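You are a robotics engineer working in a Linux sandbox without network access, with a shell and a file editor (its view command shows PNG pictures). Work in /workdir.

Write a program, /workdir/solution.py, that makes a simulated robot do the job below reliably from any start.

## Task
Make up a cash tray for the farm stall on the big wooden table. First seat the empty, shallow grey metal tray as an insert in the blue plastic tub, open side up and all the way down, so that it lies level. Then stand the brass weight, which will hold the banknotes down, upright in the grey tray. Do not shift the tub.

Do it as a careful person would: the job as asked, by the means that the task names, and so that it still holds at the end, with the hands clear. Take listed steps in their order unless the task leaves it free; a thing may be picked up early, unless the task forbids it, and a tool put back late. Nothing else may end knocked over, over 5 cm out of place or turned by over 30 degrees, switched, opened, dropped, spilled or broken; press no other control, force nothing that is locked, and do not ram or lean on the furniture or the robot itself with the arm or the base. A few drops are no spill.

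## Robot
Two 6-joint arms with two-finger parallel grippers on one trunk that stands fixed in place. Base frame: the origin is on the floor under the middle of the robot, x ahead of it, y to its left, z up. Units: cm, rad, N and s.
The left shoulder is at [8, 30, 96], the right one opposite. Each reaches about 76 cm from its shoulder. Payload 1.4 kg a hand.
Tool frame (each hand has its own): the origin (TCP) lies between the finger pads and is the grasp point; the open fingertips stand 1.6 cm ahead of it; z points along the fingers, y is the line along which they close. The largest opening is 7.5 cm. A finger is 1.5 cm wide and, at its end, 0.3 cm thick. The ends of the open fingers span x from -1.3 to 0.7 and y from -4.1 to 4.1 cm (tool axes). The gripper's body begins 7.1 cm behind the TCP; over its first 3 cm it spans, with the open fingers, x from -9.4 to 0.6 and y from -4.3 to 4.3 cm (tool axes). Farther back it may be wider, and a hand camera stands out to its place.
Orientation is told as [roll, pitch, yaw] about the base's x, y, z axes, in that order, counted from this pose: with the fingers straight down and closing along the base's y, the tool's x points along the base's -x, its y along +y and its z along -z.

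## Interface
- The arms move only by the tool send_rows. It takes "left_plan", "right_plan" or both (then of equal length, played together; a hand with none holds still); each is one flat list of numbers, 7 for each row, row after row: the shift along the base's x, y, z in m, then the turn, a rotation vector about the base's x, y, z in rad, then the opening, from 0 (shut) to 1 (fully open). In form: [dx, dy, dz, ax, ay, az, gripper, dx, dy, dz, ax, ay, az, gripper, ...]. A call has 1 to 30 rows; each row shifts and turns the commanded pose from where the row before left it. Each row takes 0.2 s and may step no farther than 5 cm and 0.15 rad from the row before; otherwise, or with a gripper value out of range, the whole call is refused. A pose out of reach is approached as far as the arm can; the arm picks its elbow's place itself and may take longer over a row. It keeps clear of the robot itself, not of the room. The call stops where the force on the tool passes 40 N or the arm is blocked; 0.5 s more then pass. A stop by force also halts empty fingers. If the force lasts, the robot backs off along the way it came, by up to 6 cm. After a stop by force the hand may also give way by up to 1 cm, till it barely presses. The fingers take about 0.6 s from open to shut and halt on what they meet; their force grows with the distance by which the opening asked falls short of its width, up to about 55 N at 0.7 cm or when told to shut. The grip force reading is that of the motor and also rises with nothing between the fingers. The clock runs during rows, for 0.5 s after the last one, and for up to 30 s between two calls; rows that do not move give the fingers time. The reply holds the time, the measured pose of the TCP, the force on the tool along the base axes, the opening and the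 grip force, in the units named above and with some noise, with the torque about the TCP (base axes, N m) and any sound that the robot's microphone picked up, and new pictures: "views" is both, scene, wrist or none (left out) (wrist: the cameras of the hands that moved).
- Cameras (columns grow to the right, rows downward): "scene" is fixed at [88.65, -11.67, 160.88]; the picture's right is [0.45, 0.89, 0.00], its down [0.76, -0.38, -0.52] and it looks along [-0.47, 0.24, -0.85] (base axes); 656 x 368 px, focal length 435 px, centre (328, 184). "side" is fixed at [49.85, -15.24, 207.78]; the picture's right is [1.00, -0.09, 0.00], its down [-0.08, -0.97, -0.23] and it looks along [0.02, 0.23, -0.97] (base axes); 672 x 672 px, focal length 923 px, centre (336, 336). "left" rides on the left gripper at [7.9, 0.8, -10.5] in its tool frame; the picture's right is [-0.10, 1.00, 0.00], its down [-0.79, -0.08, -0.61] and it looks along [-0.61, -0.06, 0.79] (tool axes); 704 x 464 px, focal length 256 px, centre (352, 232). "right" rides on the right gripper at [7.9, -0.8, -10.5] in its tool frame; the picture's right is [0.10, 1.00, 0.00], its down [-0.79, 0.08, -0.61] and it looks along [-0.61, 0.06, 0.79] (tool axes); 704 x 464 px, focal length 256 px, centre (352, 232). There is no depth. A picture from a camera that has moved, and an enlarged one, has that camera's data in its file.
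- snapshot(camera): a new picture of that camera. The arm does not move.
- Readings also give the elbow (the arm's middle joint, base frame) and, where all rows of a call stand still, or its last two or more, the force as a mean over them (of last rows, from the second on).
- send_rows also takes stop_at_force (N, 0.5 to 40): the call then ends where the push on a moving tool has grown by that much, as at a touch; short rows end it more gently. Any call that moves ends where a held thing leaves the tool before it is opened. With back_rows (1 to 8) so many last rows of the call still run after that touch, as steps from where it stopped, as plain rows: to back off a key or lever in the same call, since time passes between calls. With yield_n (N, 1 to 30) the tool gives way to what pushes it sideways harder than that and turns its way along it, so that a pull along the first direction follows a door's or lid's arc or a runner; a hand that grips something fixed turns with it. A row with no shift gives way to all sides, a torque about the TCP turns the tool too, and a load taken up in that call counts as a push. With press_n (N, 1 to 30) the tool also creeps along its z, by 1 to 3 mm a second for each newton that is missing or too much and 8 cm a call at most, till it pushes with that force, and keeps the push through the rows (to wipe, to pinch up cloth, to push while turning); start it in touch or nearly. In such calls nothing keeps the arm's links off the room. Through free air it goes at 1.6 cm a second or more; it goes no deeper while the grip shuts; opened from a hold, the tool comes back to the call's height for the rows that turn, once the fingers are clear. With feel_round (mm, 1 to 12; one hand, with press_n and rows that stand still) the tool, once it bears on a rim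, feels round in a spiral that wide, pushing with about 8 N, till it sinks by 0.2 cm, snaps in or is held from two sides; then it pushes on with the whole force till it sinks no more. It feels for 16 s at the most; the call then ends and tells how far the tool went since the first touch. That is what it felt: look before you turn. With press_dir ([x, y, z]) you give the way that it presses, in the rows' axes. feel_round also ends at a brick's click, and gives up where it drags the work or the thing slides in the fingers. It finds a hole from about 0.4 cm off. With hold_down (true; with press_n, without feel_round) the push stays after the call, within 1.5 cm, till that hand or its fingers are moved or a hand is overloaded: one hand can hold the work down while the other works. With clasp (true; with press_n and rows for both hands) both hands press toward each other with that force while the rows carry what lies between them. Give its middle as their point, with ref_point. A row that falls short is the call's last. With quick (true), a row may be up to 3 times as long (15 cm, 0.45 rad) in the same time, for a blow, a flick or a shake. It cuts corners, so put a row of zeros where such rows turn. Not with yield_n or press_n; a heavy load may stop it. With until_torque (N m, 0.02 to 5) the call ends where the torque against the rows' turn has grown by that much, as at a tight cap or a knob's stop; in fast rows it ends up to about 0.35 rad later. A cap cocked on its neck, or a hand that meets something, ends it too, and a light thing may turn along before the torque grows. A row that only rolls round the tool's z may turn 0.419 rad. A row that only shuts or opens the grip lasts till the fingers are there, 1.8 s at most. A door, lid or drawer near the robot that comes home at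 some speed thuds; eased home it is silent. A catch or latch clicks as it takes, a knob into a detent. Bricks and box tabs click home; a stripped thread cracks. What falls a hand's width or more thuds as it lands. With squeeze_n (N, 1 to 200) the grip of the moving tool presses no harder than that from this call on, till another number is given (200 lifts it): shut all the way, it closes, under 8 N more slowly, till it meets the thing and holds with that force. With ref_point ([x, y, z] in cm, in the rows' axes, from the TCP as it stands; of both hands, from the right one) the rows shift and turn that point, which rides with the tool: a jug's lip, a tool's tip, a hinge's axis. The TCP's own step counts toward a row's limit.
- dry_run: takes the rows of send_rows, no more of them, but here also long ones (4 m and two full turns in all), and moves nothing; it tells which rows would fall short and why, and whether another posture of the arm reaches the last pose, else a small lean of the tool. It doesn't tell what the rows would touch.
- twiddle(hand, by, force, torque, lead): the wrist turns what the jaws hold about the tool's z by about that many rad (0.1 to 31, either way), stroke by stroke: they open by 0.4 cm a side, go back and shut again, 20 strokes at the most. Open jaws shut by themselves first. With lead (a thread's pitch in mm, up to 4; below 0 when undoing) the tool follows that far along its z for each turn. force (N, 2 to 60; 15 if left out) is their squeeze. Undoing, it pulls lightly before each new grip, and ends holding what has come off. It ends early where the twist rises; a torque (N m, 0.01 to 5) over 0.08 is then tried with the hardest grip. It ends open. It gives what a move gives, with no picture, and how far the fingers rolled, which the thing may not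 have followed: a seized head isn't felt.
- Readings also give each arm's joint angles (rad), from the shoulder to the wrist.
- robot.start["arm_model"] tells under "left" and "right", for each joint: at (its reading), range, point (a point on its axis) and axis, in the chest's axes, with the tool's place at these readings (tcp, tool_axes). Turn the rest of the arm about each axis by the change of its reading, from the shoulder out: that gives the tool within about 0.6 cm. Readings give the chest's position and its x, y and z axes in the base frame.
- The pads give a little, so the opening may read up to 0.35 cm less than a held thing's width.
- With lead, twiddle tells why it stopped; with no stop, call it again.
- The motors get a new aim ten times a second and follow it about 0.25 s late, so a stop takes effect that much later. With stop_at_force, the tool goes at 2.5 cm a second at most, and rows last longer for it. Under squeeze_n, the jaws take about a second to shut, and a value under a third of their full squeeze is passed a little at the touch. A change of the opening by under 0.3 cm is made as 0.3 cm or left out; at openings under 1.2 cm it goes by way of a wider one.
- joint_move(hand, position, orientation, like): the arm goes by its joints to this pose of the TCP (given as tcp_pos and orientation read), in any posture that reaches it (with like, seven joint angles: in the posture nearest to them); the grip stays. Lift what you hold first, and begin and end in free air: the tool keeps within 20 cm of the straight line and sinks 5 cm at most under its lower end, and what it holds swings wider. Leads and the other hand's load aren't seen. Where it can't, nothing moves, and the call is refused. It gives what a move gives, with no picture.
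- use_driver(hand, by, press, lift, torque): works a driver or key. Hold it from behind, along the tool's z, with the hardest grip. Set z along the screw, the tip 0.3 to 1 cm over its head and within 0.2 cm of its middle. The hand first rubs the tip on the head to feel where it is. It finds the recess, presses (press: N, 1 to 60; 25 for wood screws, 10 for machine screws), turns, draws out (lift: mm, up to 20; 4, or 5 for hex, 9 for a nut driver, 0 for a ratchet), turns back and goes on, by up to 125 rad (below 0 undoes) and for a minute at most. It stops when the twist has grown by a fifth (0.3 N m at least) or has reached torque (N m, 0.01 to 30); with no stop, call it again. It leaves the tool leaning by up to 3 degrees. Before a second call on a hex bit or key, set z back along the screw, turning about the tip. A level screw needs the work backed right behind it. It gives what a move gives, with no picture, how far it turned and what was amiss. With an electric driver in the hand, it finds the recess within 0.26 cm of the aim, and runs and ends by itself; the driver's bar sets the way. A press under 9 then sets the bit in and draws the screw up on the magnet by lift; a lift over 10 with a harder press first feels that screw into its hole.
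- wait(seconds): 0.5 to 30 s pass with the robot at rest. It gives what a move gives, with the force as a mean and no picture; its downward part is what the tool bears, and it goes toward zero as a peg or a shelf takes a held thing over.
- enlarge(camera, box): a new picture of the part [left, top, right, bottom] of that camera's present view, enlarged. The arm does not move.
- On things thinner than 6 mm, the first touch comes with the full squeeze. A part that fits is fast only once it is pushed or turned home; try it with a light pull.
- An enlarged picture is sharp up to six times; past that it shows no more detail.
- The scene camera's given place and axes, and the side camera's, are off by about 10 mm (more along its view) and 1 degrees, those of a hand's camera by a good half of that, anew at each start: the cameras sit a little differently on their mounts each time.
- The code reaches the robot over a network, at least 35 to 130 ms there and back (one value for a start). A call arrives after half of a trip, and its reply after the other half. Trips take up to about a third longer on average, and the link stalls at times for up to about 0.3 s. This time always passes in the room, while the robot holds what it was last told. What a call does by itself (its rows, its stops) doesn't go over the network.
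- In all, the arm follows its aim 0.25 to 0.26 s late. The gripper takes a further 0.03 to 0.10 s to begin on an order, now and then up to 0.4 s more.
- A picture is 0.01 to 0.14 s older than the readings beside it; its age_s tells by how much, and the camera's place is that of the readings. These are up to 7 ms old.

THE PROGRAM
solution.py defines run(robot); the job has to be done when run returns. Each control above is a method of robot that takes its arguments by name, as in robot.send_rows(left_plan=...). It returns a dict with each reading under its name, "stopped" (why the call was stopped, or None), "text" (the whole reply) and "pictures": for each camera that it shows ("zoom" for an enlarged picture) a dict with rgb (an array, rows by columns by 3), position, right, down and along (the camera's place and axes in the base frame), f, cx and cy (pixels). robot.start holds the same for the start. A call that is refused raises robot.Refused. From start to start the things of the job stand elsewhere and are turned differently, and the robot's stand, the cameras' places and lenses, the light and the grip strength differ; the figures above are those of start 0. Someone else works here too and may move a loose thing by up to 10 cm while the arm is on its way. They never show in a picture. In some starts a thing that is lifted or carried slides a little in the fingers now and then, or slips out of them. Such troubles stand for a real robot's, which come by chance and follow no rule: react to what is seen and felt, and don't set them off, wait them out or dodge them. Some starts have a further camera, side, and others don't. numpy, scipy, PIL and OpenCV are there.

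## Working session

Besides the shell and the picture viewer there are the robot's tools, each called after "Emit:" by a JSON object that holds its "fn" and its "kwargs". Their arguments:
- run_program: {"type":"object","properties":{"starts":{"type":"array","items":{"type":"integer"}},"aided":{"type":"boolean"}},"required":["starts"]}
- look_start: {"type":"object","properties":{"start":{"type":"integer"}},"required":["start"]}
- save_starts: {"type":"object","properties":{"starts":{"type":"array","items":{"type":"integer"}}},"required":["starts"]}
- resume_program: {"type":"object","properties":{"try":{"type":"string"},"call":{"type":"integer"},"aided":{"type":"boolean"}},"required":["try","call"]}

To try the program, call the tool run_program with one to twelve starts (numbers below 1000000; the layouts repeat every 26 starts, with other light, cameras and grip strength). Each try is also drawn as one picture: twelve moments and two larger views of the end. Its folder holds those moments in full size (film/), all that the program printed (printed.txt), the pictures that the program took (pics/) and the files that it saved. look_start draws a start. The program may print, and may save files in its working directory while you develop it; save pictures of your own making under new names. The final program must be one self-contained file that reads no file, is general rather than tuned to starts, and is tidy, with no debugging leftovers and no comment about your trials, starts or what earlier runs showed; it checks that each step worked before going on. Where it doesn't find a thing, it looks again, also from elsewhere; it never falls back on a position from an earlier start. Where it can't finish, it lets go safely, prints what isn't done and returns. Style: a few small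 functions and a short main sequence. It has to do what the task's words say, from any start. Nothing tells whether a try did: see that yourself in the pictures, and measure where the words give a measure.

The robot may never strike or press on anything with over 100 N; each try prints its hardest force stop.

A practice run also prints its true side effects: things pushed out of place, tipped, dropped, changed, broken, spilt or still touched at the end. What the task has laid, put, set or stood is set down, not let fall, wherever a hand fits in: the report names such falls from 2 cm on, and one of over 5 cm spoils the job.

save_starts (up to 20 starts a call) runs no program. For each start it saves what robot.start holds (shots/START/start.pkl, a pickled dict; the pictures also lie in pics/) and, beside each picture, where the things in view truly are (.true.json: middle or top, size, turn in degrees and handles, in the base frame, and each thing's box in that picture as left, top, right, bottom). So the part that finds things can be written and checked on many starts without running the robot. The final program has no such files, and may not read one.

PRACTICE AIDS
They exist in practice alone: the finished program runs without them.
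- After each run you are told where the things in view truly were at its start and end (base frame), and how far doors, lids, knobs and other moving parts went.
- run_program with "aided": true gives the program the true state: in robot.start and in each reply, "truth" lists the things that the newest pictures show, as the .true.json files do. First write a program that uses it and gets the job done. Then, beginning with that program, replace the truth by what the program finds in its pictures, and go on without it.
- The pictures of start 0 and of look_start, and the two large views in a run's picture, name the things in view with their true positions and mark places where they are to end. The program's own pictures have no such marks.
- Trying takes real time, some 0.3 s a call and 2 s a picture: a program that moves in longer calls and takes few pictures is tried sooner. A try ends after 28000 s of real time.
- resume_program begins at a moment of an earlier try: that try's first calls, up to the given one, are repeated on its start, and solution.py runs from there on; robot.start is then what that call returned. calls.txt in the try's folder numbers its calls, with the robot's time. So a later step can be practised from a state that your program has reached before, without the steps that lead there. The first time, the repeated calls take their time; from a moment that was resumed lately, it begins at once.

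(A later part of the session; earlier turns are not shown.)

View /workdir/m.png

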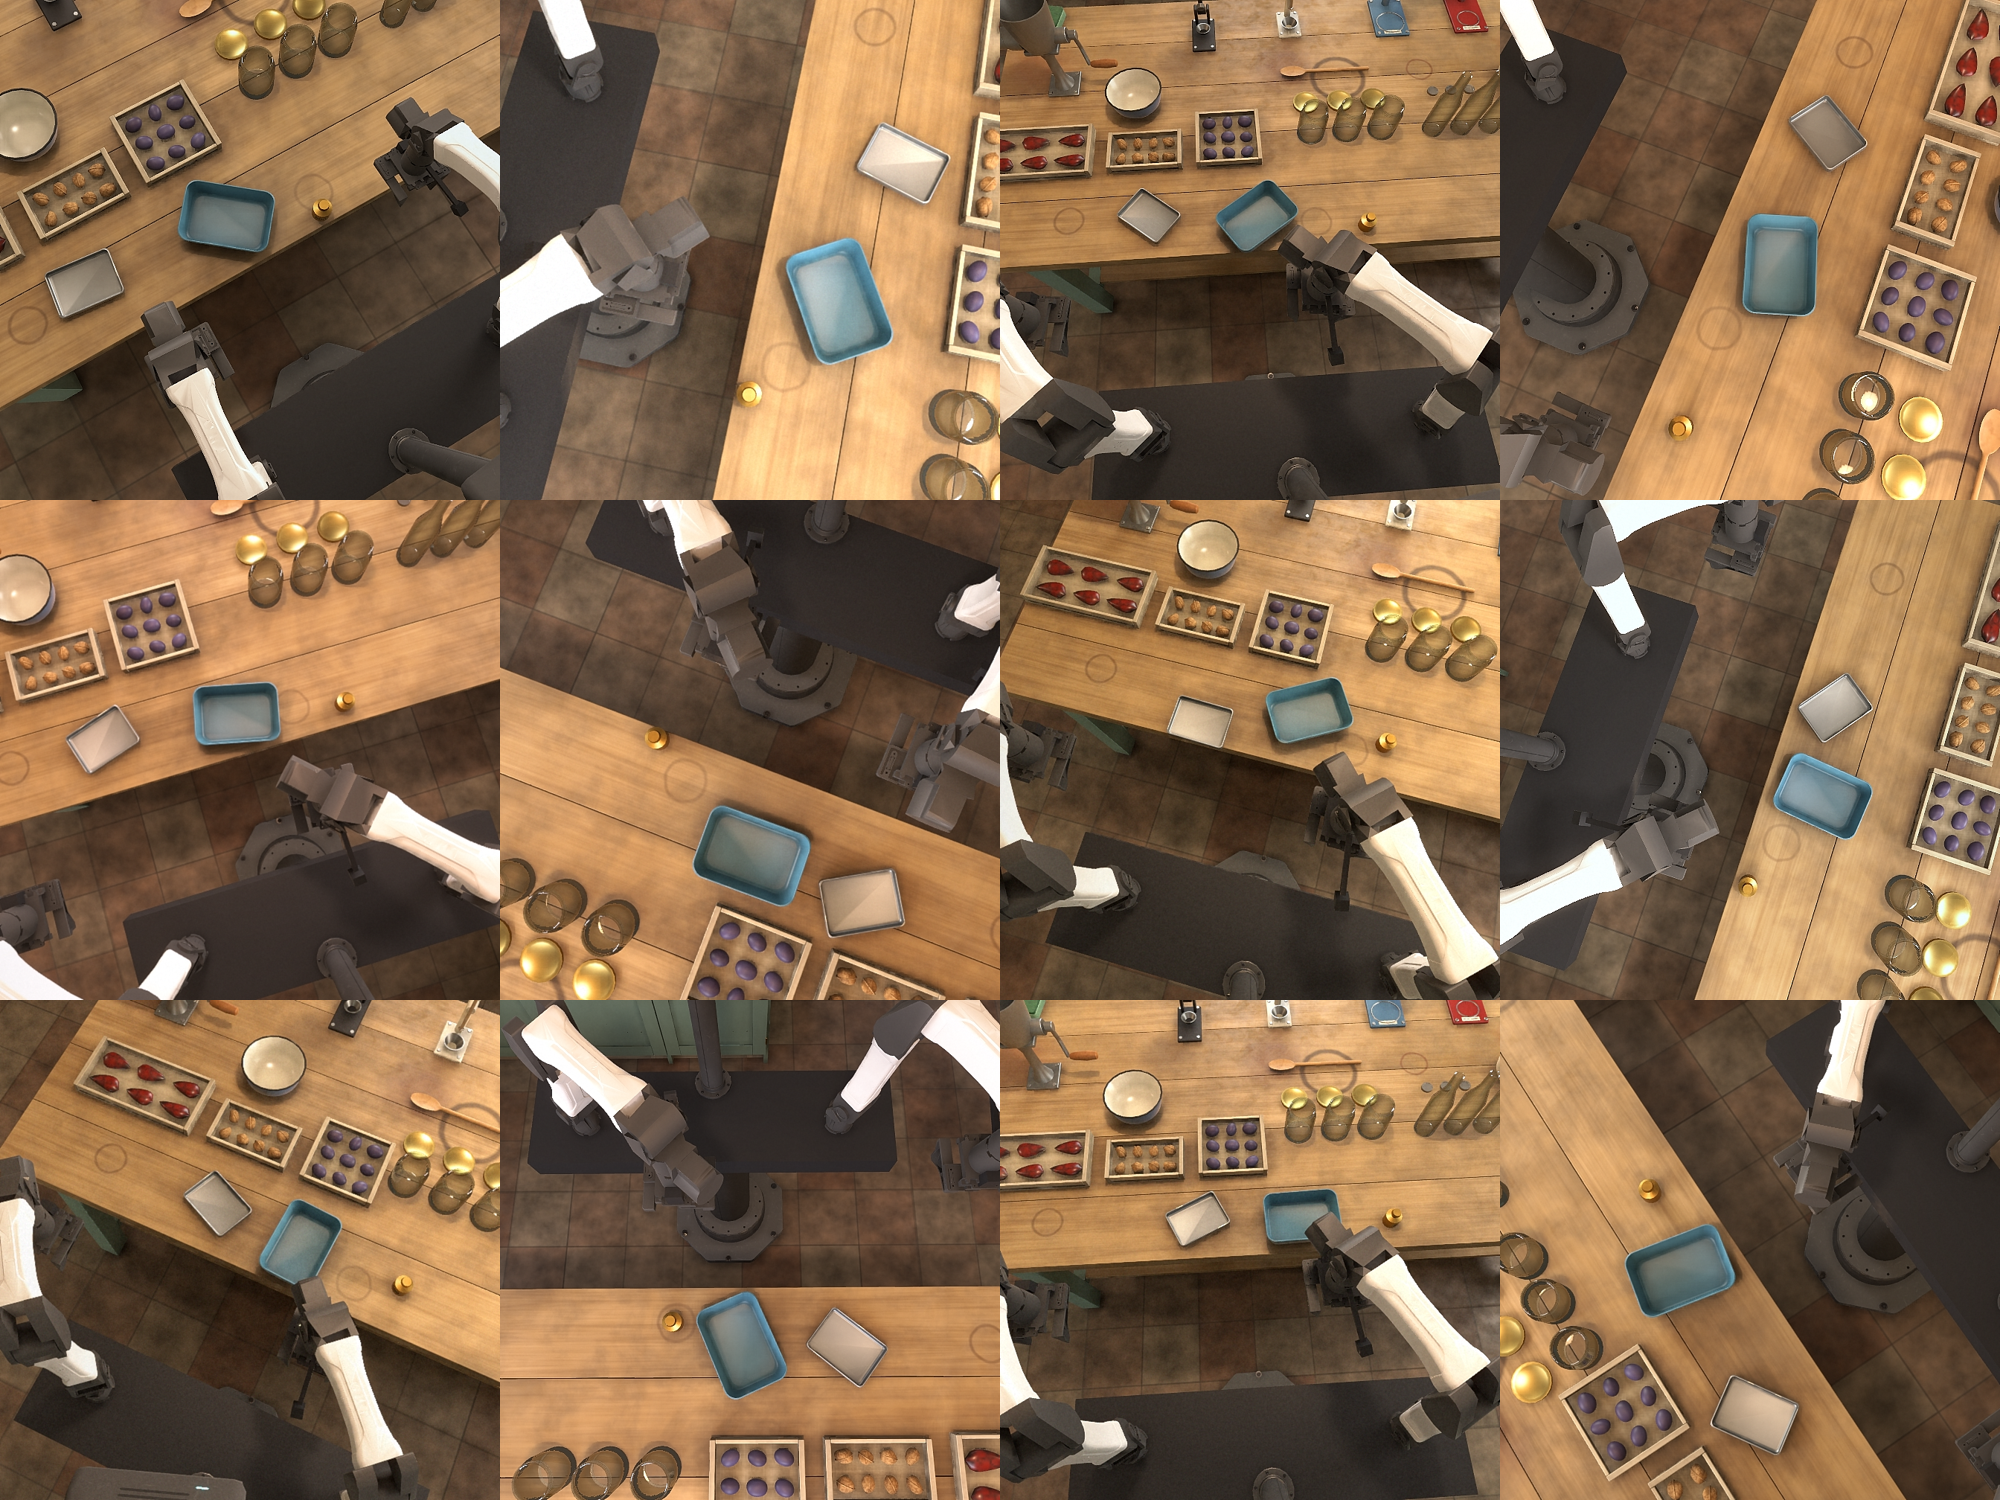

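View /workdir/m2.png

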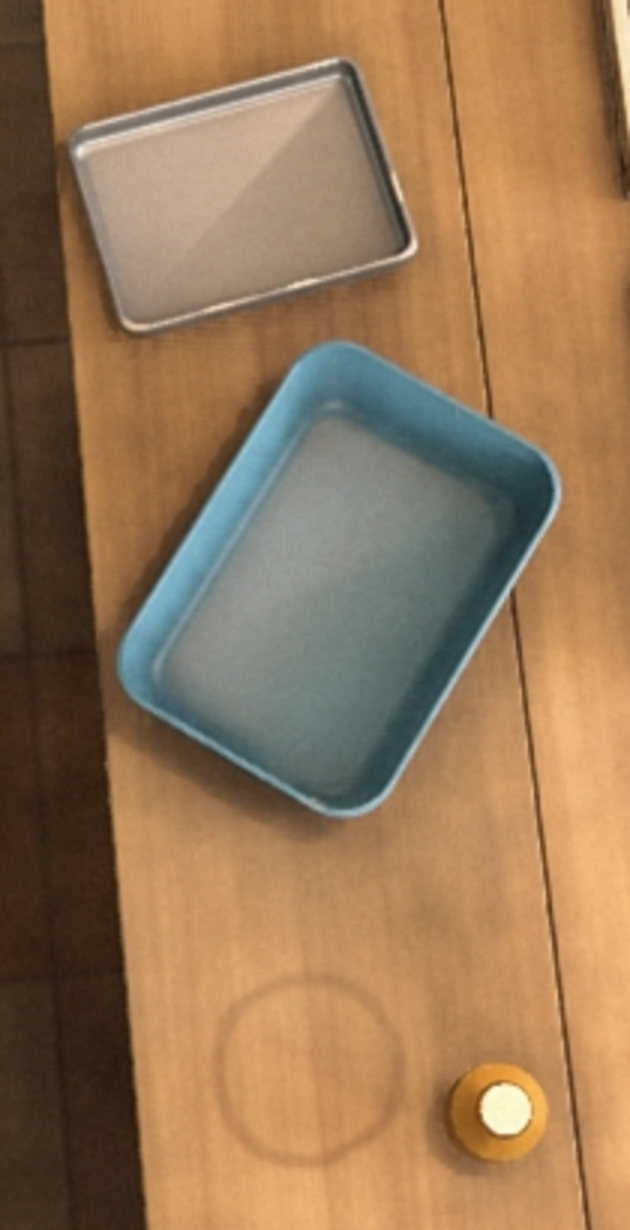

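```bash
mkdir -p /workdir/dev; cd /workdir; cat > solution.py <<'E'
import numpy as np, pickle, json
from scipy.spatial.transform import Rotation as Rot
R0=np.diag([-1.,1,-1])
def toR(o): return Rot.from_euler('xyz',o).as_matrix()@R0
def toO(R): return Rot.from_matrix(R@R0).as_euler('xyz').tolist()
LOG=[]
def keep(tag,r):
    LOG.append((tag,r)); pickle.dump(LOG,open('log.pkl','wb'))
def proj(p,X):
    d=np.array(X)-p['position']; z=d@p['along']
    return np.array([p['cx']+p['f']*(d@p['right'])/z,p['cy']+p['f']*(d@p['down'])/z])
def zoom(robot,cam,X,half,tag):
    u=proj(robot.start['pictures'][cam],X)
    r=robot.enlarge(camera=cam,box=[int(u[0]-half),int(u[1]-half),int(u[0]+half),int(u[1]+half)])
    print(tag,{k:(v.shape if k=='rgb' else v) for k,v in r['pictures']['zoom'].items()})
    keep(tag,r)
def run(robot):
    T={t['name']:t for t in robot.start['truth']}
    print(T)
    for cam in('scene','side'):
        zoom(robot,cam,T['nut catch tray']['centre'],62,'tray_'+cam)
        zoom(robot,cam,T['plastic tub']['centre'],85,'tub_'+cam)
        zoom(robot,cam,T['500 gram weight']['centre'],25,'w_'+cam)
    s=robot.start['pictures']['scene']
    P=np.array([52.,-2,108])
    v=P-s['position']; v/=np.linalg.norm(v)
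    z=np.array([1,0.3,0.]); z-=v*(z@v); z/=np.linalg.norm(z)
    for name,x in (('alongx',v),('alongy',np.cross(v,z))):
        R=np.c_[x,np.cross(z,x),z]
        try:
            r=robot.joint_move(hand='right',position=P.tolist(),orientation=toO(R))
        except robot.Refused as e:
            print('refused',e); continue
        print(r['text']); keep(name,r)
        zoom(robot,'scene',P-4*z,65,name+'_open')
        r=robot.send_rows(right_plan=[0,0,0,0,0,0,0]*4,views='wrist'); print(r['text']); keep('shut',r)
        zoom(robot,'scene',P-4*z,65,name+'_shut')
        r=robot.send_rows(right_plan=[0,0,0,0,0,0,1]*4)
    r=robot.dry_run(left_plan=[0.2,0,-0.1,0,0,0,1, 0.08,0,0,0,0,0,1]); print(r['text'],[k for k in r])
    for i in range(3):
        r=robot.send_rows(left_plan=[0.02,0,0,0,0,0,1]*2); print(r['left_tcp_pos'],r['left_orientation'],r['left_force'],r['clock'])
    for i in range(6):
        r=robot.send_rows(left_plan=[0.002,0,0,0,0,0,1]); print(r['left_tcp_pos'],r['left_orientation'],r['left_force'],r['clock'])
    for i in range(6):
        r=robot.send_rows(left_plan=[-0.002,0,0,0,0,0,1]); print(r['left_tcp_pos'],r['left_orientation'],r['left_force'],r['clock'])
    for i in range(6):
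        r=robot.send_rows(left_plan=[0,0,-0.002,0,0,0,1]); print(r['left_tcp_pos'],r['left_orientation'],r['left_force'],r['clock'])
    for i in range(6):
        r=robot.send_rows(left_plan=[0,0,0.002,0,0,0,1]); print(r['left_tcp_pos'],r['left_orientation'],r['left_force'],r['clock'])
E
```

```text
(no output)
```

Emit:
{"fn": "run_program", "kwargs": {"starts": [0], "aided": true}}

```text
start 0: the program ran to its end; ended at 36 s after 44 calls; force stops 0; side effects: none; picture: runs/002_start0/film.png
truly, at the start (base frame, cm): nut catch tray middle [58.9, 34.2, 81.0], turned 101.0 degrees; blue tray top [61.4, 13.9, 80.4], turned 54.0 degrees; 500 gram weight middle [66.1, -10.8, 83.0], turned -161.0 degrees; plastic tub middle [61.4, 13.9, 82.7], turned 54.0 degrees
truly, at the end (base frame, cm): nut catch tray middle [58.9, 34.2, 81.0], turned 101.0 degrees; blue tray top [61.4, 13.9, 80.4], turned 54.0 degrees; 500 gram weight middle [66.1, -10.8, 83.0], turned -161.0 degrees; plastic tub middle [61.4, 13.9, 82.7], turned 54.0 degrees; plum middle [81.5, 13.2, 82.2], turned 127.0 degrees; empty jar middle [88.0, -10.0, 85.7], turned 90.0 degrees; plum middle [81.5, 18.8, 82.2], turned -110.0 degrees
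0, 0.0, 0.0], [0.0, 1.0, 0.0], [0.0, 0.0, 1.0]]
alongy_shut {'position': array([ 88.65, -11.67, 160.88]), 'right': array([0.4504, 0.8928, 0.    ]), 'down': array([ 0.7603, -0.3835, -0.5243]), 'along': array([-0.4681,  0.2361, -0.8515]), 'f': 1232.5, 'cx': 537.5, 'cy': 311.4, 'age_s': 0.038, 'rgb': (368, 656, 3)}
left hand would fall short: row 1, 2 (row 1: joint 4 at its end (1 is at the shoulder); short by 2.3 cm and 0.0 rad; no clear posture reaches the last pose from here; it does with the tool turned by [0.367, -0.367, 0.0] rad about the base axes) ['stopped', 'text', 'left hand would fall short', 'truth', 'pictures']
[36.11, 30.68, 101.53] [-0.007, -0.012, -0.011] [-6.0, 0.0, -3.0] 13.5
[39.28, 30.68, 101.44] [-0.005, -0.028, -0.01] [-4.8, 0.9, -3.7] 14.6
[40.3, 30.64, 101.15] [-0.005, -0.035, -0.011] [-8.9, -0.3, -5.2] 15.5
[40.5, 30.64, 101.16] [-0.005, -0.039, -0.01] [-8.8, 0.7, -4.8] 16.3
[40.75, 30.71, 101.14] [-0.005, -0.042, -0.011] [0.2, 0.4, -0.5] 17.2
[40.8, 30.68, 101.09] [-0.005, -0.042, -0.011] [-5.1, -0.2, -3.0] 18.1
[41.1, 30.68, 101.03] [-0.005, -0.046, -0.011] [-3.7, 0.5, -2.8] 18.9
[41.23, 30.73, 100.98] [-0.005, -0.046, -0.011] [-6.1, 0.9, -3.4] 19.8
[41.24, 30.73, 100.98] [-0.005, -0.046, -0.011] [-5.5, 0.3, -2.8] 20.6
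[41.25, 30.73, 101.01] [-0.005, -0.047, -0.011] [1.1, 0.7, 1.4] 21.5
[41.1, 30.79, 100.86] [-0.005, -0.04, -0.009] [8.0, -0.4, 4.3] 22.3
[40.78, 30.79, 100.64] [-0.005, -0.028, -0.009] [9.4, -1.1, 3.4] 23.1
[40.46, 30.69, 100.62] [-0.007, -0.021, -0.01] [5.5, 0.6, 1.7] 24.0
[40.0, 30.73, 100.66] [-0.007, -0.014, -0.009] [-0.1, 0.7, 0.3] 24.9
[39.84, 30.69, 100.74] [-0.007, -0.014, -0.01] [8.3, 0.9, 3.4] 25.7
[39.8, 30.73, 100.49] [-0.007, -0.012, -0.009] [3.0, -0.5, 1.4] 26.6
[39.78, 30.68, 100.26] [-0.007, -0.01, -0.01] [5.2, 1.3, 2.4] 27.4
[39.7, 30.72, 100.12] [-0.007, -0.012, -0.009] [3.9, -0.2, 2.5] 28.3
[39.75, 30.68, 99.95] [-0.007, -0.012, -0.01] [4.5, 0.8, 2.1] 29.1
[39.73, 30.69, 99.71] [-0.007, -0.01, -0.01] [6.4, 0.5, 1.7] 30.0
[39.73, 30.7, 99.53] [-0.007, -0.01, -0.01] [5.0, -0.3, 1.1] 30.8
[39.69, 30.69, 99.54] [-0.007, -0.008, -0.01] [-1.1, 0.3, -1.3] 31.7
[39.61, 30.65, 99.57] [-0.007, -0.006, -0.01] [-0.6, 0.8, -2.8] 32.5
[39.73, 30.74, 99.94] [-0.007, -0.012, -0.009] [-1.4, -0.3, -3.1] 33.4
[39.7, 30.66, 100.18] [-0.007, -0.014, -0.01] [-5.3, 0.7, -3.8] 34.3
[39.68, 30.66, 100.35] [-0.007, -0.014, -0.01] [-7.6, -0.1, -3.9] 35.1
[39.73, 30.69, 100.68] [-0.007, -0.019, -0.01] [-3.5, -0.6, -3.1] 36.2
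```

```bash
cd /workdir; ls runs/002_start0 runs/002_start0/pics; head -c 3500 runs/002_start0/printed.txt; cat runs/002_start0/calls.txt | cut -c1-200 | head -20
```

```text
runs/002_start0:
calls.txt
film
film.png
log.pkl
pics
printed.txt
solution.py

runs/002_start0/pics:
000_left.json
000_left.png
000_right.json
000_right.png
000_scene.json
000_scene.png
000_side.json
000_side.png
001_zoom.json
001_zoom.png
002_zoom.json
002_zoom.png
003_zoom.json
003_zoom.png
004_zoom.json
004_zoom.png
005_zoom.json
005_zoom.png
006_zoom.json
006_zoom.png
008_zoom.json
008_zoom.png
009_right.json
009_right.png
010_zoom.json
010_zoom.png
014_zoom.json
014_zoom.png
015_right.json
015_right.png
016_zoom.json
016_zoom.png
{'nut catch tray': {'name': 'nut catch tray', 'centre': [58.9, 34.2, 81.0], 'size': [11.0, 15.0, 2.0], 'yaw': 101.0, 'tilt': 0, 'foot_top_z': [80.0, 82.0]}, 'blue tray': {'name': 'blue tray', 'top': [61.4, 13.9, 80.4], 'size': [17.4, 11.4], 'yaw': 54.0}, '500 gram weight': {'name': '500 gram weight', 'centre': [66.1, -10.8, 83.0], 'size': [4.3, 4.3, 5.9], 'yaw': -161.0, 'tilt': 0, 'foot_top_z': [80.0, 85.9]}, 'plastic tub': {'name': 'plastic tub', 'centre': [61.4, 13.9, 82.7], 'size': [20.0, 14.0, 5.5], 'yaw': 54.0, 'tilt': 0, 'foot_top_z': [80.0, 85.5]}}
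tray_scene {'position': array([ 88.65, -11.67, 160.88]), 'right': array([0.4504, 0.8928, 0.    ]), 'down': array([ 0.7603, -0.3835, -0.5243]), 'along': array([-0.4681,  0.2361, -0.8515]), 'f': 1292.2, 'cx': -54.8, 'cy': 163.2, 'age_s': 0.026, 'rgb': (368, 656, 3)}
tub_scene {'position': array([ 88.65, -11.67, 160.88]), 'right': array([0.4504, 0.8928, 0.    ]), 'down': array([ 0.7603, -0.3835, -0.5243]), 'along': array([-0.4681,  0.2361, -0.8515]), 'f': 942.5, 'cx': 213.3, 'cy': 69.3, 'age_s': 0.052, 'rgb': (368, 656, 3)}
w_scene {'position': array([ 88.65, -11.67, 160.88]), 'right': array([0.4504, 0.8928, 0.    ]), 'down': array([ 0.7603, -0.3835, -0.5243]), 'along': array([-0.4681,  0.2361, -0.8515]), 'f': 3204.5, 'cx': 718.1, 'cy': -780.2, 'age_s': 0.035, 'rgb': (368, 656, 3)}
tray_side {'position': array([ 49.85, -15.24, 207.78]), 'right': array([ 0.9963, -0.0857,  0.    ]), 'down': array([-0.0835, -0.9705, -0.2262]), 'along': array([ 0.0194,  0.2254, -0.9741]), 'f': 5002.9, 'cx': 162.6, 'cy': 1083.9, 'age_s': 0.05, 'rgb': (672, 672, 3)}
tub_side {'position': array([ 49.85, -15.24, 207.78]), 'right': array([ 0.9963, -0.0857,  0.    ]), 'down': array([-0.0835, -0.9705, -0.2262]), 'along': array([ 0.0194,  0.2254, -0.9741]), 'f': 3649.2, 'cx': 83.0, 'cy': 363.7, 'age_s': 0.043, 'rgb': (672, 672, 3)}
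w_side {'position': array([ 49.85, -15.24, 207.78]), 'right': array([ 0.9963, -0.0857,  0.    ]), 'down': array([-0.0835, -0.9705, -0.2262]), 'along': array([ 0.0194,  0.2254, -0.9741]), 'f': 12407.2, 'cx': -1249.9, 'cy': -1935.4, 'age_s': 0.045, 'rgb': (672, 672, 3)}
clock: 2.2
left_tcp_pos: [32.16, 30.65, 101.57]
left_orientation: [-0.007, -0.005, -0.009]
left_force: [-0.5, -0.7, 0.4]
left_wrist_torque: [0.02, -0.02, 0.02]
left_opening: 7.5
left_finger_force: 0.0
left_joint angles: [-0.023, 0.131, 0.0, 1.543, 1.463, 1.564, -0.033]
left_elbow: [11.49, 30.09, 122.2]
right_tcp_pos: [52.25, -1.82, 107.35]
right_orientation: [0.634, -0.935, -0.251]
right_force: [2.1, 1.3, -0.5]
right_wrist_torque: [0.05, -0.02, -0.03]
right_opening: 7.5
right_finger_force: 0.0
right_joint angles: [0.522, 0.297, 0.0, 1.468, 0.304, 1.6, 0.428]
right_elbow: [14.4, -25.1, 121.21]
chest position: [0.02, -0.01, 95.98]
chest axes: [[1.0, 0.0, 0.0], [0.0, 1.0, 0.0], [0.0, 0.0, 1.0]]
alongx_open {'position': array([ 88.65, -11.67, 160.88]), 'right': array([0.4504, 0.8928, 0.    ]), 'down': array([ 0.7603, -0.3835, -0.5243]), 'along': array([-0.4681,  0.2361, -0.8515]), 'f': 1232.5, 'cx': 537.5, 'cy': 311.4, 'age_s': 0.05, 'rgb': (368, 656, 3)}
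clock: 4.2
left_tcp_pos: [32.15, 30.65, 101.57]
left_orientation: [-0.007, -0.005, -0.009]
left_force: [0.9, 0.3, 0.4]
left_mean force: [0.29, -0.19, 0.31]
left_wrist_torque: [-0.02, -0.01, 0.0]
left_opening: 7.5
left_finger_force: 0.0
left_joint angles: [-0.024, 0.131, 0.0, 1.543, 1.463, 1.564, -0.033]
left_elbow: [11.42, 30.09, 122.2]
right_tcp_pos: [52.13, -1.89, 107.43]
righ1 0.1 s enlarge
2 0.3 s enlarge
3 0.4 s enlarge
4 0.6 s enlarge
5 0.7 s enlarge
6 0.9 s enlarge
7 2.2 s joint_move
8 2.3 s enlarge
9 4.2 s send_rows
10 4.3 s enlarge
11 6.8 s send_rows
12 8.2 s joint_move
13 8.4 s enlarge
14 10.2 s send_rows
15 10.4 s enlarge
16 12.3 s send_rows
17 12.4 s dry_run
18 13.5 s send_rows
19 14.6 s send_rows
20 15.5 s send_rows
```

```bash
cd /workdir; cat > dev/mont.py <<'E'
import sys
from PIL import Image
def mont(files,out,cols=2,w=None):
    ims=[Image.open(f).convert('RGB') if isinstance(f,str) else (f if isinstance(f,Image.Image) else Image.fromarray(f)) for f in files]
    if w: ims=[i.resize((w,int(i.height*w/i.width)),Image.LANCZOS) for i in ims]
    W=max(i.width for i in ims); rows=[ims[i:i+cols] for i in range(0,len(ims),cols)]
    M=Image.new('RGB',(W*cols,sum(max(i.height for i in r) for r in rows))); y=0
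    for r in rows:
        for k,i in enumerate(r): M.paste(i,(k*W,y))
        y+=max(i.height for i in r)
    M.save(out)
if __name__=='__main__':
    mont(sys.argv[4:],sys.argv[1],int(sys.argv[2]),int(sys.argv[3]) or None)
E
P=runs/002_start0/pics; python3 dev/mont.py m.png 3 0 $P/00[1-6]_zoom.png;  python3 dev/mont.py m2.png 2 0 $P/008_zoom.png $P/010_zoom.png $P/014_zoom.png $P/016_zoom.png $P/009_right.png $P/015_right.png
```

```text
(no output)
```

View /workdir/m.png

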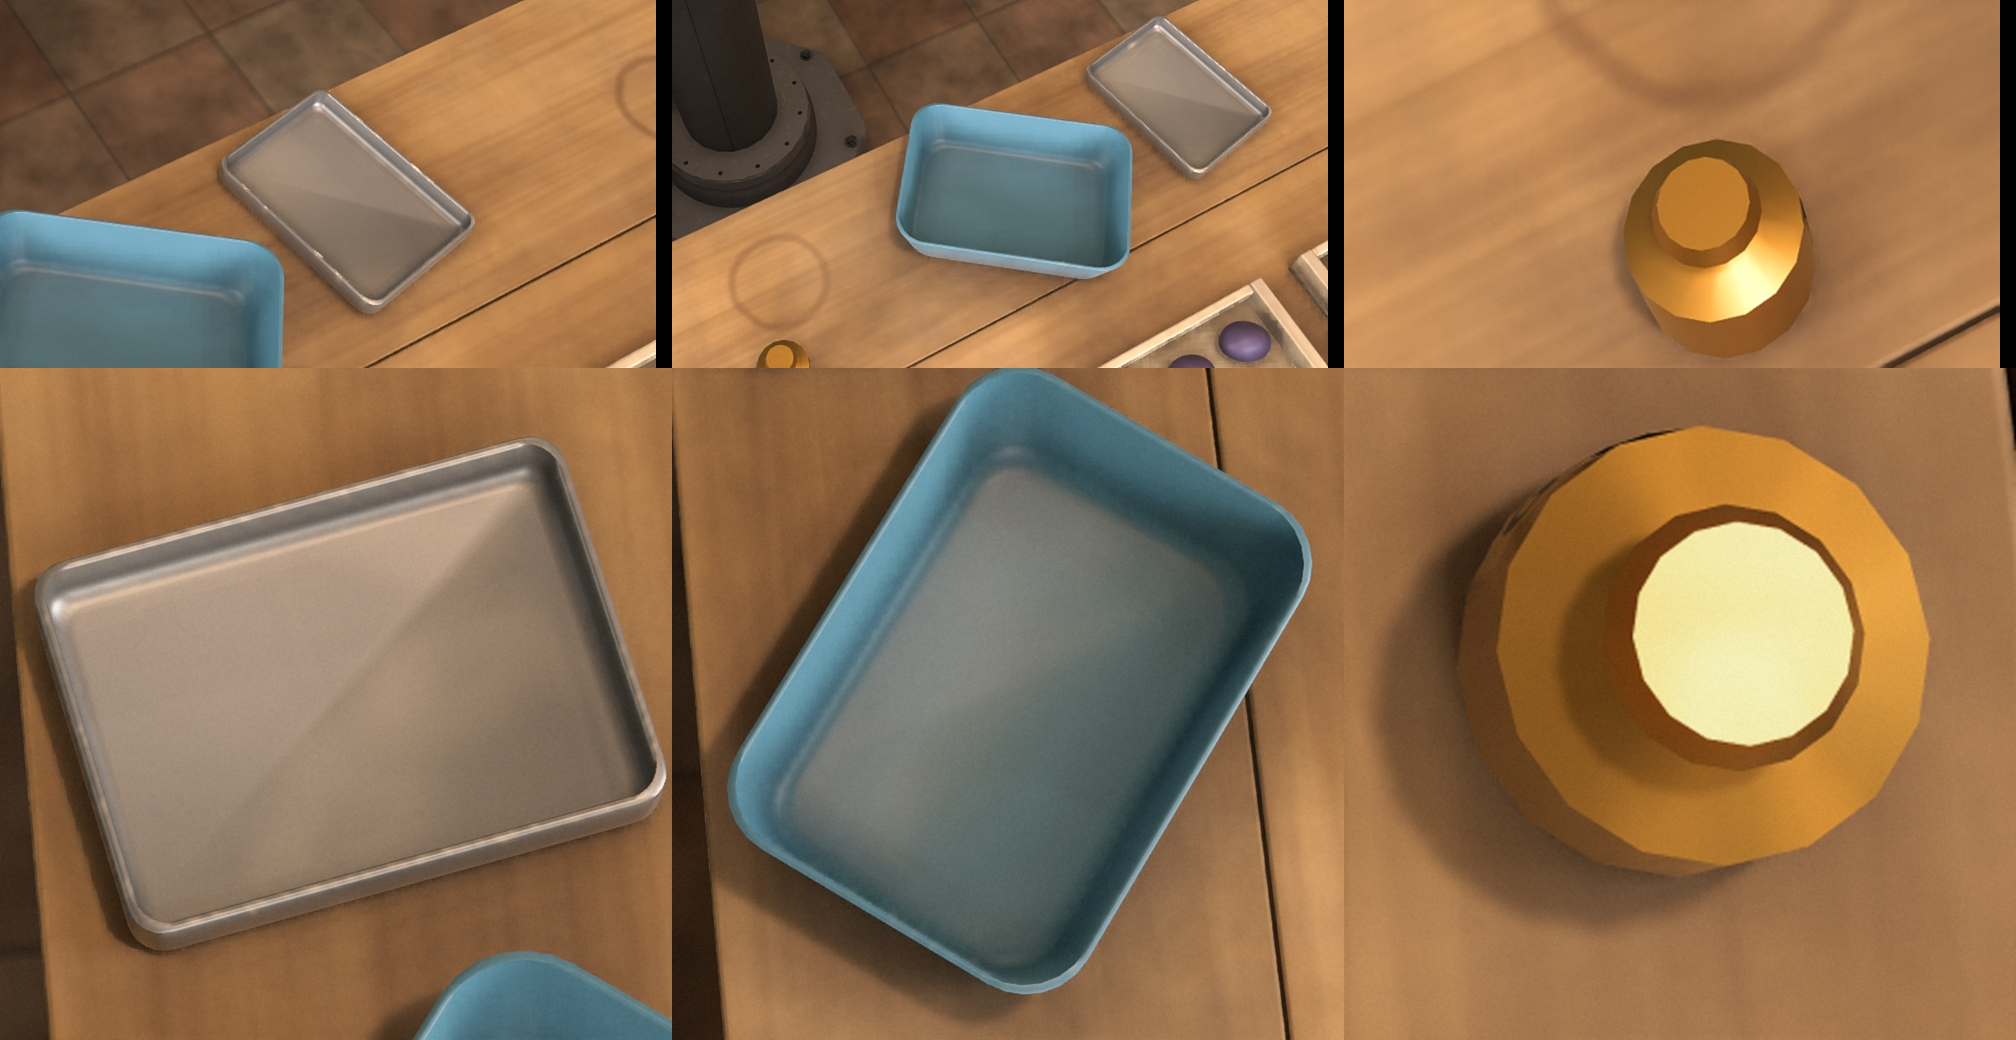

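View /workdir/m2.png

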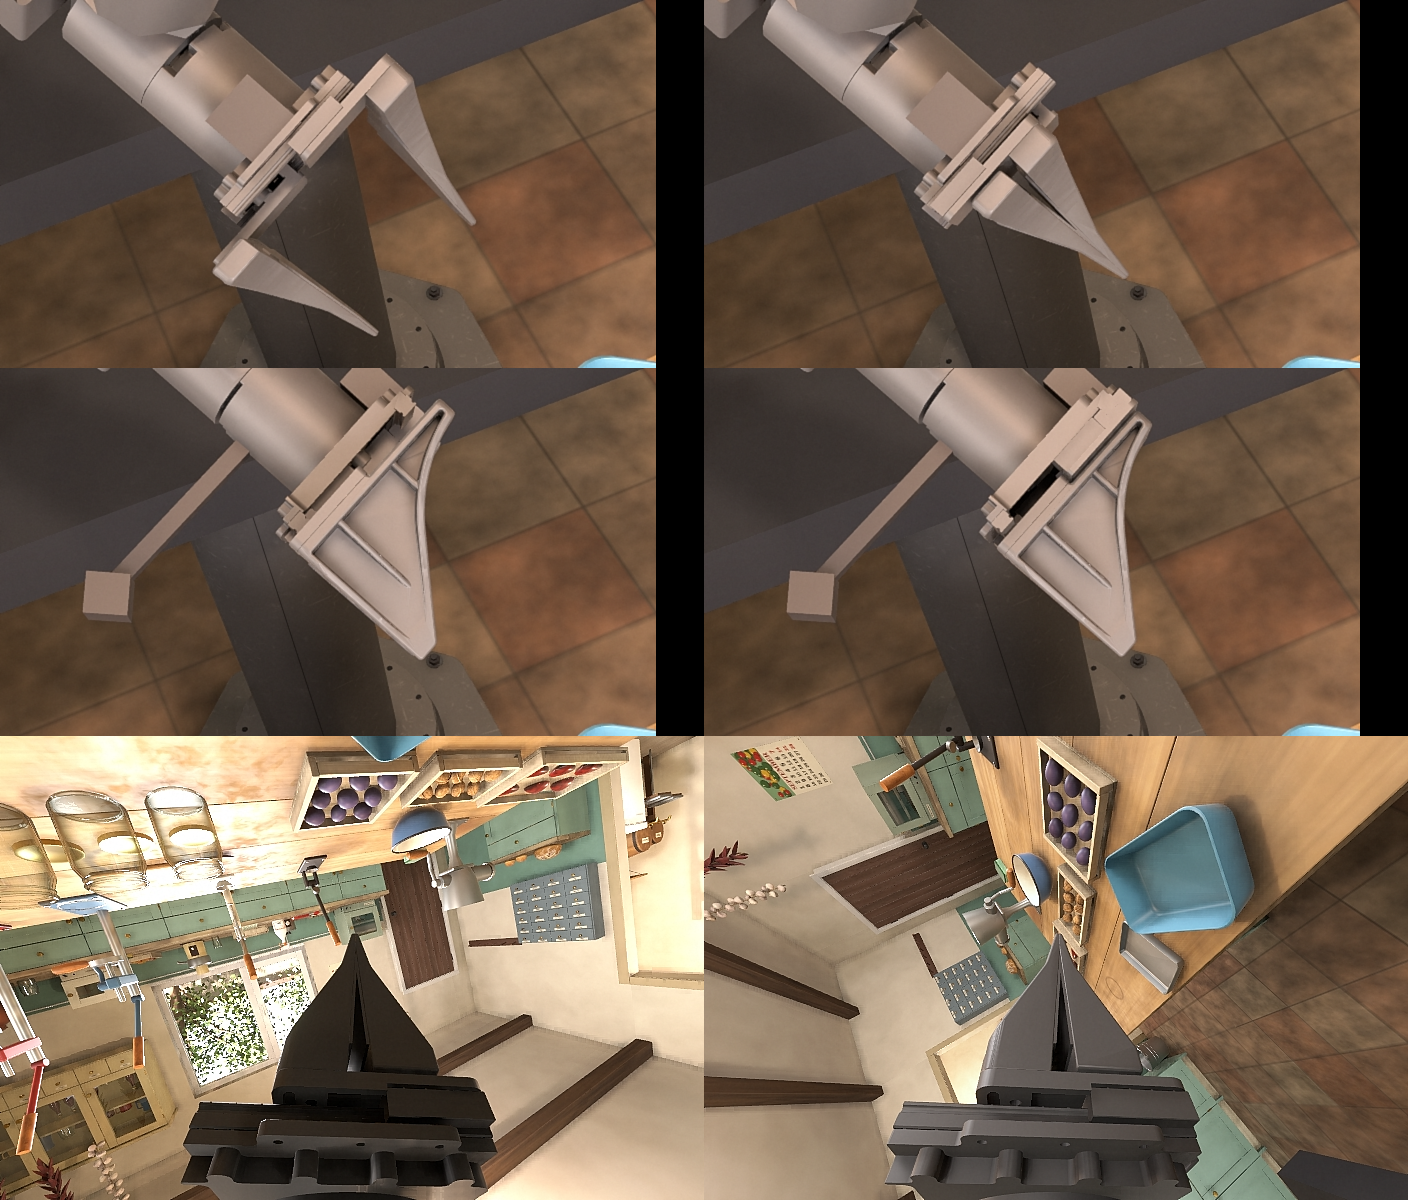

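```bash
cd /workdir; cat > dev/kin.py <<'E'
import numpy as np
def ik(side,P,R):
    """vectorised; returns margins"""
    W=P+R@np.array([-4.38,0,-16.65])
    d=W-np.array([6,30*side,96.])
    az=np.arctan2(d[...,1],d[...,0]); e=np.stack([np.cos(az),np.sin(az),0*az],-1); n=np.stack([-np.sin(az),np.cos(az),0*az],-1)
    z=R[...,2]; sn=(z*n).sum(-1); zp=z-sn[...,None]*n; zp/=np.linalg.norm(zp,axis=-1,keepdims=True)
    phi=np.arctan2((zp*e).sum(-1),-zp[...,2])
    Q=d-7.4*zp; r=(Q*e).sum(-1)-2; h=Q[...,2]; D=np.hypot(r,h); L1,L2=26.4,25.22
    al=np.arctan2(r,h)-np.arccos(np.clip((L1**2+D**2-L2**2)/(2*L1*D),-1,1))
    el=np.pi-np.arccos(np.clip((L1**2+L2**2-D**2)/(2*L1*L2),-1,1))
    q4=np.pi-phi-al-el-0.2405
    a5=np.cross(n,zp); x=R[...,0]
    roll=np.arctan2((np.cross(a5,x)*z).sum(-1),(a5*x).sum(-1))
    return dict(az=az,q2=al,q3=el+0.2405,q4=q4,side=np.arcsin(sn),roll=roll,slack=L1+L2-D)
def margin(side,P,R):
    k=ik(side,P,R)
    return np.minimum.reduce([k['slack'],(1.536-k['q4'])*20,(2.059-abs(k['roll']))*20])
def toolR(yaw,lean):
    # yaw: as orientation yaw; lean>0: wrist toward the camera side
    from scipy.spatial.transform import Rotation as Rot
    yaw,lean=np.broadcast_arrays(yaw,lean)
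    return Rot.from_euler('xyz',np.stack([0*yaw,-lean,yaw],-1).reshape(-1,3)).as_matrix().reshape(yaw.shape+(3,3))@np.diag([-1.,1,-1])
E
cat > dev/reach.py <<'E'
import sys; sys.path.insert(0,'dev')
from kin import *
import json,pickle
leans=np.radians(np.arange(-25,46,5.))
def opts(side,c,yaw,zs,half=7.35):
    # returns margin[sign][end][lean]
    out=np.zeros((2,2,len(leans)))
    for i,sg in enumerate((1,-1)):
        for j,end in enumerate((0,np.pi)):
            a=yaw+end  # direction from centre to gripped wall
            tyaw=a-np.pi/2 if sg==1 else a+np.pi/2
            R=toolR(tyaw,leans)
            out[i,j]=np.min([margin(side,np.array([c[0]+half*np.cos(a),c[1]+half*np.sin(a),z]),R) for z in zs],0)
    return out
def best(side,tray,ty,tub,uy,maxlean=40):
    A=opts(side,tray,ty,(82,89)).max(1); B=opts(side,tub,uy,(82,89),7.0).max(1)
    M=np.minimum(A,B); M[:,np.degrees(leans)>maxlean+1]=-99
    i,k=np.unravel_index(M.argmax(),M.shape)
    return round(M[i,k],1),round(np.degrees(leans[k])),round(A[:,np.degrees(leans)<maxlean+1].max(),1),round(B[:,np.degrees(leans)<maxlean+1].max(),1)
if __name__=='__main__':
  for s in range(13):
    T={t['name']:t for t in json.load(open(f'shots/{s}/pics/000_scene.true.json'))['things']}
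    tr=T['nut catch tray'];tb=T['blue tray']
    a=(tr['centre'],np.radians(tr['yaw']+90),tb['top'],np.radians(tb['yaw']))
    print(s,'L',best(1,*a),'L30',best(1,*a,30),'L20',best(1,*a,20),'R',best(-1,*a))
E
python3 dev/reach.py | sed 's/np.float64//g'
cat > dev/fing.py <<'E'
import pickle,numpy as np,cv2
from scipy.spatial.transform import Rotation as Rot
L=pickle.load(open('runs/002_start0/log.pkl','rb'))
R0=np.diag([-1.,1,-1])
ims=[]
for tag,r in L:
    if 'right_tcp_pos' in r and tag in('alongx','alongy','shut'): P=np.array(r['right_tcp_pos']);R=Rot.from_euler('xyz',r['right_orientation']).as_matrix()@R0
    if tag in('alongx_shut','alongy_shut'):
        p=r['pictures']['zoom']
        u,v=np.meshgrid(np.arange(-13,12,1/36),np.arange(-17,5,1/36))
        X=P+v[...,None]*R[:,2]+u[...,None]*(R[:,1] if 'x' in tag else R[:,0])-(2*R[:,0] if 'x' in tag else 0)
        d=X-p['position'];z=d@p['along']
        im=cv2.remap(p['rgb'],(p['cx']+p['f']*(d@p['right'])/z).astype('f'),(p['cy']+p['f']*(d@p['down'])/z).astype('f'),cv2.INTER_CUBIC)
        for k in range(0,900,36):
            im[:,k]=im[:,k]*0.6+(np.array([0,100,0]) if k!=13*36 else np.array([100,0,0]))
            if k<im.shape[0]: im[k]=im[k]*0.6+(np.array([0,100,0]) if k!=17*36 else np.array([100,0,0]))
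        ims.append(im)
cv2.imwrite('m.png',np.hstack(ims)[...,::-1])
E
python3 dev/fing.py
```

```text
0 L ((5.2), 40, (5.5), (7.3)) L30 ((3.2), 30, (5.5), (3.2)) L20 ((-1.0), 20, (5.5), (-1.0)) R ((-17.3), -25, (-16.4), (-9.1))
1 L ((9.2), 40, (9.7), (9.2)) L30 ((5.0), 30, (5.6), (5.0)) L20 ((0.8), 20, (1.4), (0.8)) R ((-24.2), -25, (-24.2), (-2.3))
2 L ((-0.2), -25, (-0.2), (2.1)) L30 ((-0.2), -25, (-0.2), (0.6)) L20 ((-0.2), -25, (-0.2), (0.6)) R ((-18.6), 40, (-16.7), (1.8))
3 L ((-2.4), -25, (8.5), (4.2)) L30 ((-2.4), -25, (5.2), (2.1)) L20 ((-2.4), -25, (2.0), (1.7)) R ((-26.4), -5, (-26.4), (0.8))
4 L ((4.1), 40, (5.6), (4.1)) L30 ((0.4), 30, (2.2), (0.4)) L20 ((-3.3), 20, (-1.1), (-3.3)) R ((-27.6), -25, (-27.6), (-7.1))
5 L ((10.2), 40, (10.9), (10.2)) L30 ((6.0), 30, (6.6), (6.0)) L20 ((1.7), 20, (2.4), (1.7)) R ((-17.9), -25, (-17.9), (4.6))
6 L ((6.0), 40, (8.8), (6.0)) L30 ((1.9), 30, (4.8), (1.9)) L20 ((-2.2), 20, (0.8), (-2.2)) R ((-16.9), -25, (-16.9), (-2.3))
7 L ((3.0), 40, (18.1), (3.0)) L30 ((0.6), 30, (13.9), (0.6)) L20 ((-1.7), 20, (9.7), (0.3)) R ((-6.5), 40, (-5.5), (2.4))
8 L ((4.4), 40, (15.7), (4.8)) L30 ((3.5), 30, (12.1), (4.8)) L20 ((2.6), 20, (8.5), (4.8)) R ((-19.8), -5, (-19.8), (-0.6))
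9 L ((5.8), 40, (12.9), (5.8)) L30 ((4.0), 30, (8.8), (4.0)) L20 ((2.1), 20, (4.7), (3.5)) R ((-13.6), -25, (-13.6), (5.1))
10 L ((8.2), 40, (12.7), (8.2)) L30 ((4.8), 30, (9.1), (4.8)) L20 ((1.5), 20, (5.5), (1.5)) R ((-20.5), -15, (-20.5), (-3.4))
11 L ((-2.2), 40, (8.5), (-2.2)) L30 ((-5.7), 30, (5.0), (-5.7)) L20 ((-7.6), -20, (1.6), (-7.6)) R ((-6.1), 40, (-6.1), (9.1))
12 L ((-2.7), -25, (9.4), (-2.7)) L30 ((-2.7), -25, (6.0), (-2.7)) L20 ((-2.7), -25, (2.7), (-2.7)) R ((-9.4), 40, (-9.4), (8.3))
```

View /workdir/m.png

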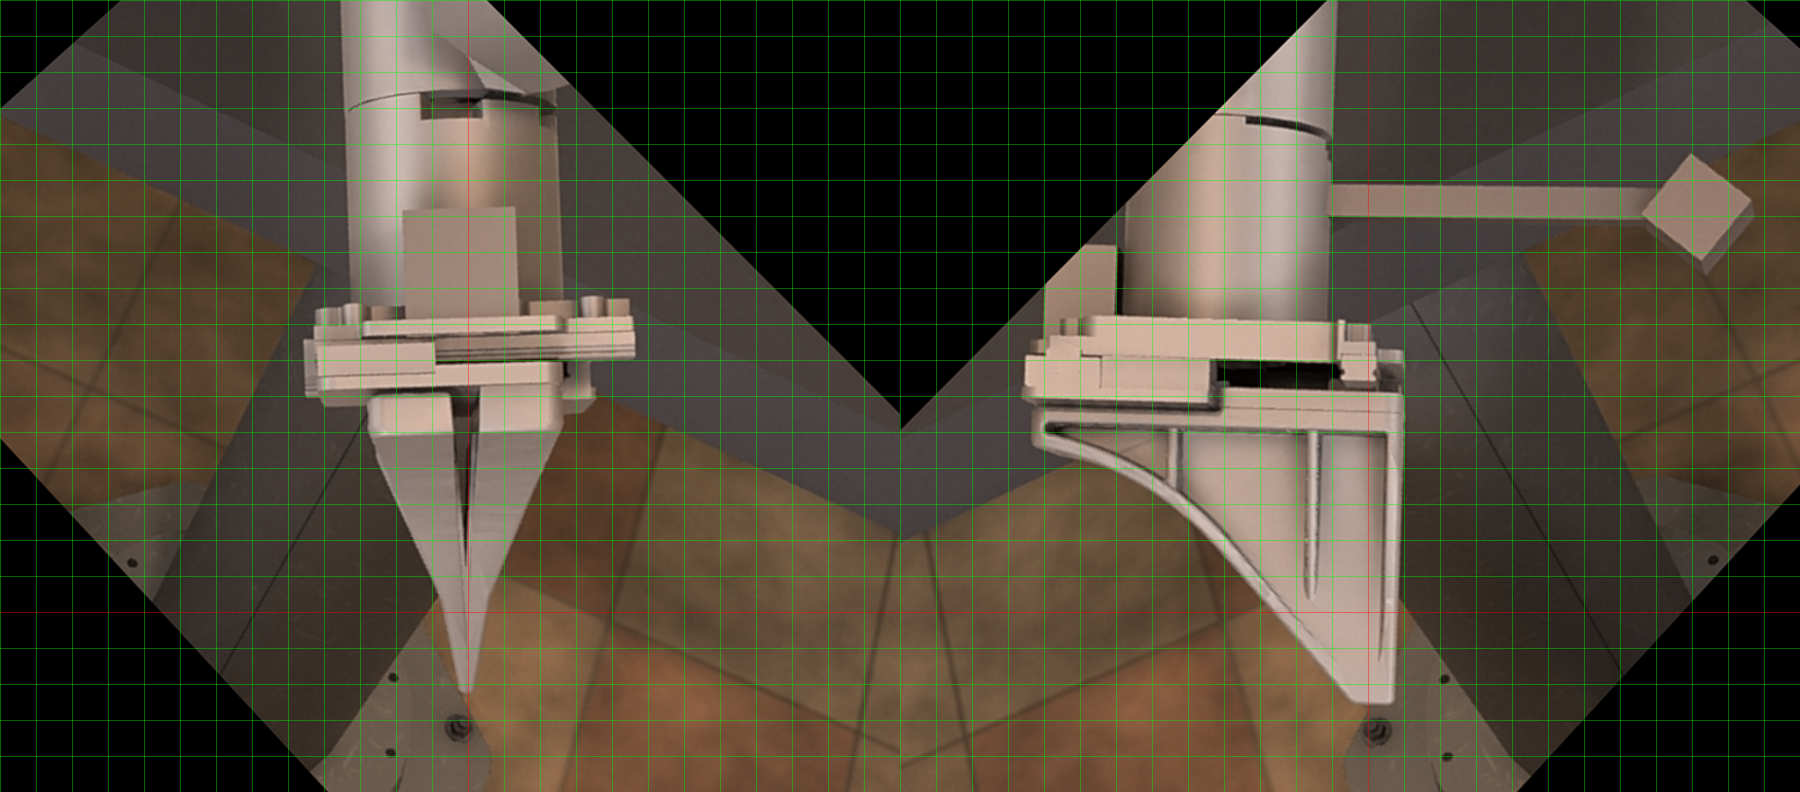

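Emit:
{"fn": "save_starts", "kwargs": {"starts": [26,27,28,29,30,31,32,33,34,35,36,37,38,52,53,54,55,56,63,64]}}

```text
shots/26: start.pkl, pics/000_scene.true.json, pics/000_right.true.json, pics/000_left.true.json, pics/000_side.true.json
shots/27: start.pkl, pics/000_scene.true.json, pics/000_right.true.json, pics/000_left.true.json, pics/000_side.true.json
shots/28: start.pkl, pics/000_scene.true.json, pics/000_right.true.json, pics/000_left.true.json, pics/000_side.true.json
shots/29: start.pkl, pics/000_scene.true.json, pics/000_right.true.json, pics/000_left.true.json, pics/000_side.true.json
shots/30: start.pkl, pics/000_scene.true.json, pics/000_right.true.json, pics/000_left.true.json, pics/000_side.true.json
shots/31: start.pkl, pics/000_scene.true.json, pics/000_right.true.json, pics/000_left.true.json, pics/000_side.true.json
shots/32: start.pkl, pics/000_scene.true.json, pics/000_right.true.json, pics/000_left.true.json, pics/000_side.true.json
shots/33: start.pkl, pics/000_scene.true.json, pics/000_right.true.json, pics/000_left.true.json, pics/000_side.true.json
shots/34: start.pkl, pics/000_scene.true.json, pics/000_right.true.json, pics/000_left.true.json, pics/000_side.true.json
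shots/35: start.pkl, pics/000_scene.true.json, pics/000_right.true.json, pics/000_left.true.json, pics/000_side.true.json
shots/36: start.pkl, pics/000_scene.true.json, pics/000_right.true.json, pics/000_left.true.json, pics/000_side.true.json
shots/37: start.pkl, pics/000_scene.true.json, pics/000_right.true.json, pics/000_left.true.json, pics/000_side.true.json
shots/38: start.pkl, pics/000_scene.true.json, pics/000_right.true.json, pics/000_left.true.json, pics/000_side.true.json
shots/52: start.pkl, pics/000_scene.true.json, pics/000_right.true.json, pics/000_left.true.json, pics/000_side.true.json
shots/53: start.pkl, pics/000_scene.true.json, pics/000_right.true.json, pics/000_left.true.json, pics/000_side.true.json
shots/54: start.pkl, pics/000_scene.true.json, pics/000_right.true.json, pics/000_left.true.json, pics/000_side.true.json
shots/55: start.pkl, pics/000_scene.true.json, pics/000_right.true.json, pics/000_left.true.json, pics/000_side.true.json
shots/56: start.pkl, pics/000_scene.true.json, pics/000_right.true.json, pics/000_left.true.json, pics/000_side.true.json
shots/63: start.pkl, pics/000_scene.true.json, pics/000_right.true.json, pics/000_left.true.json, pics/000_side.true.json
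shots/64: start.pkl, pics/000_scene.true.json, pics/000_right.true.json, pics/000_left.true.json, pics/000_side.true.json
```

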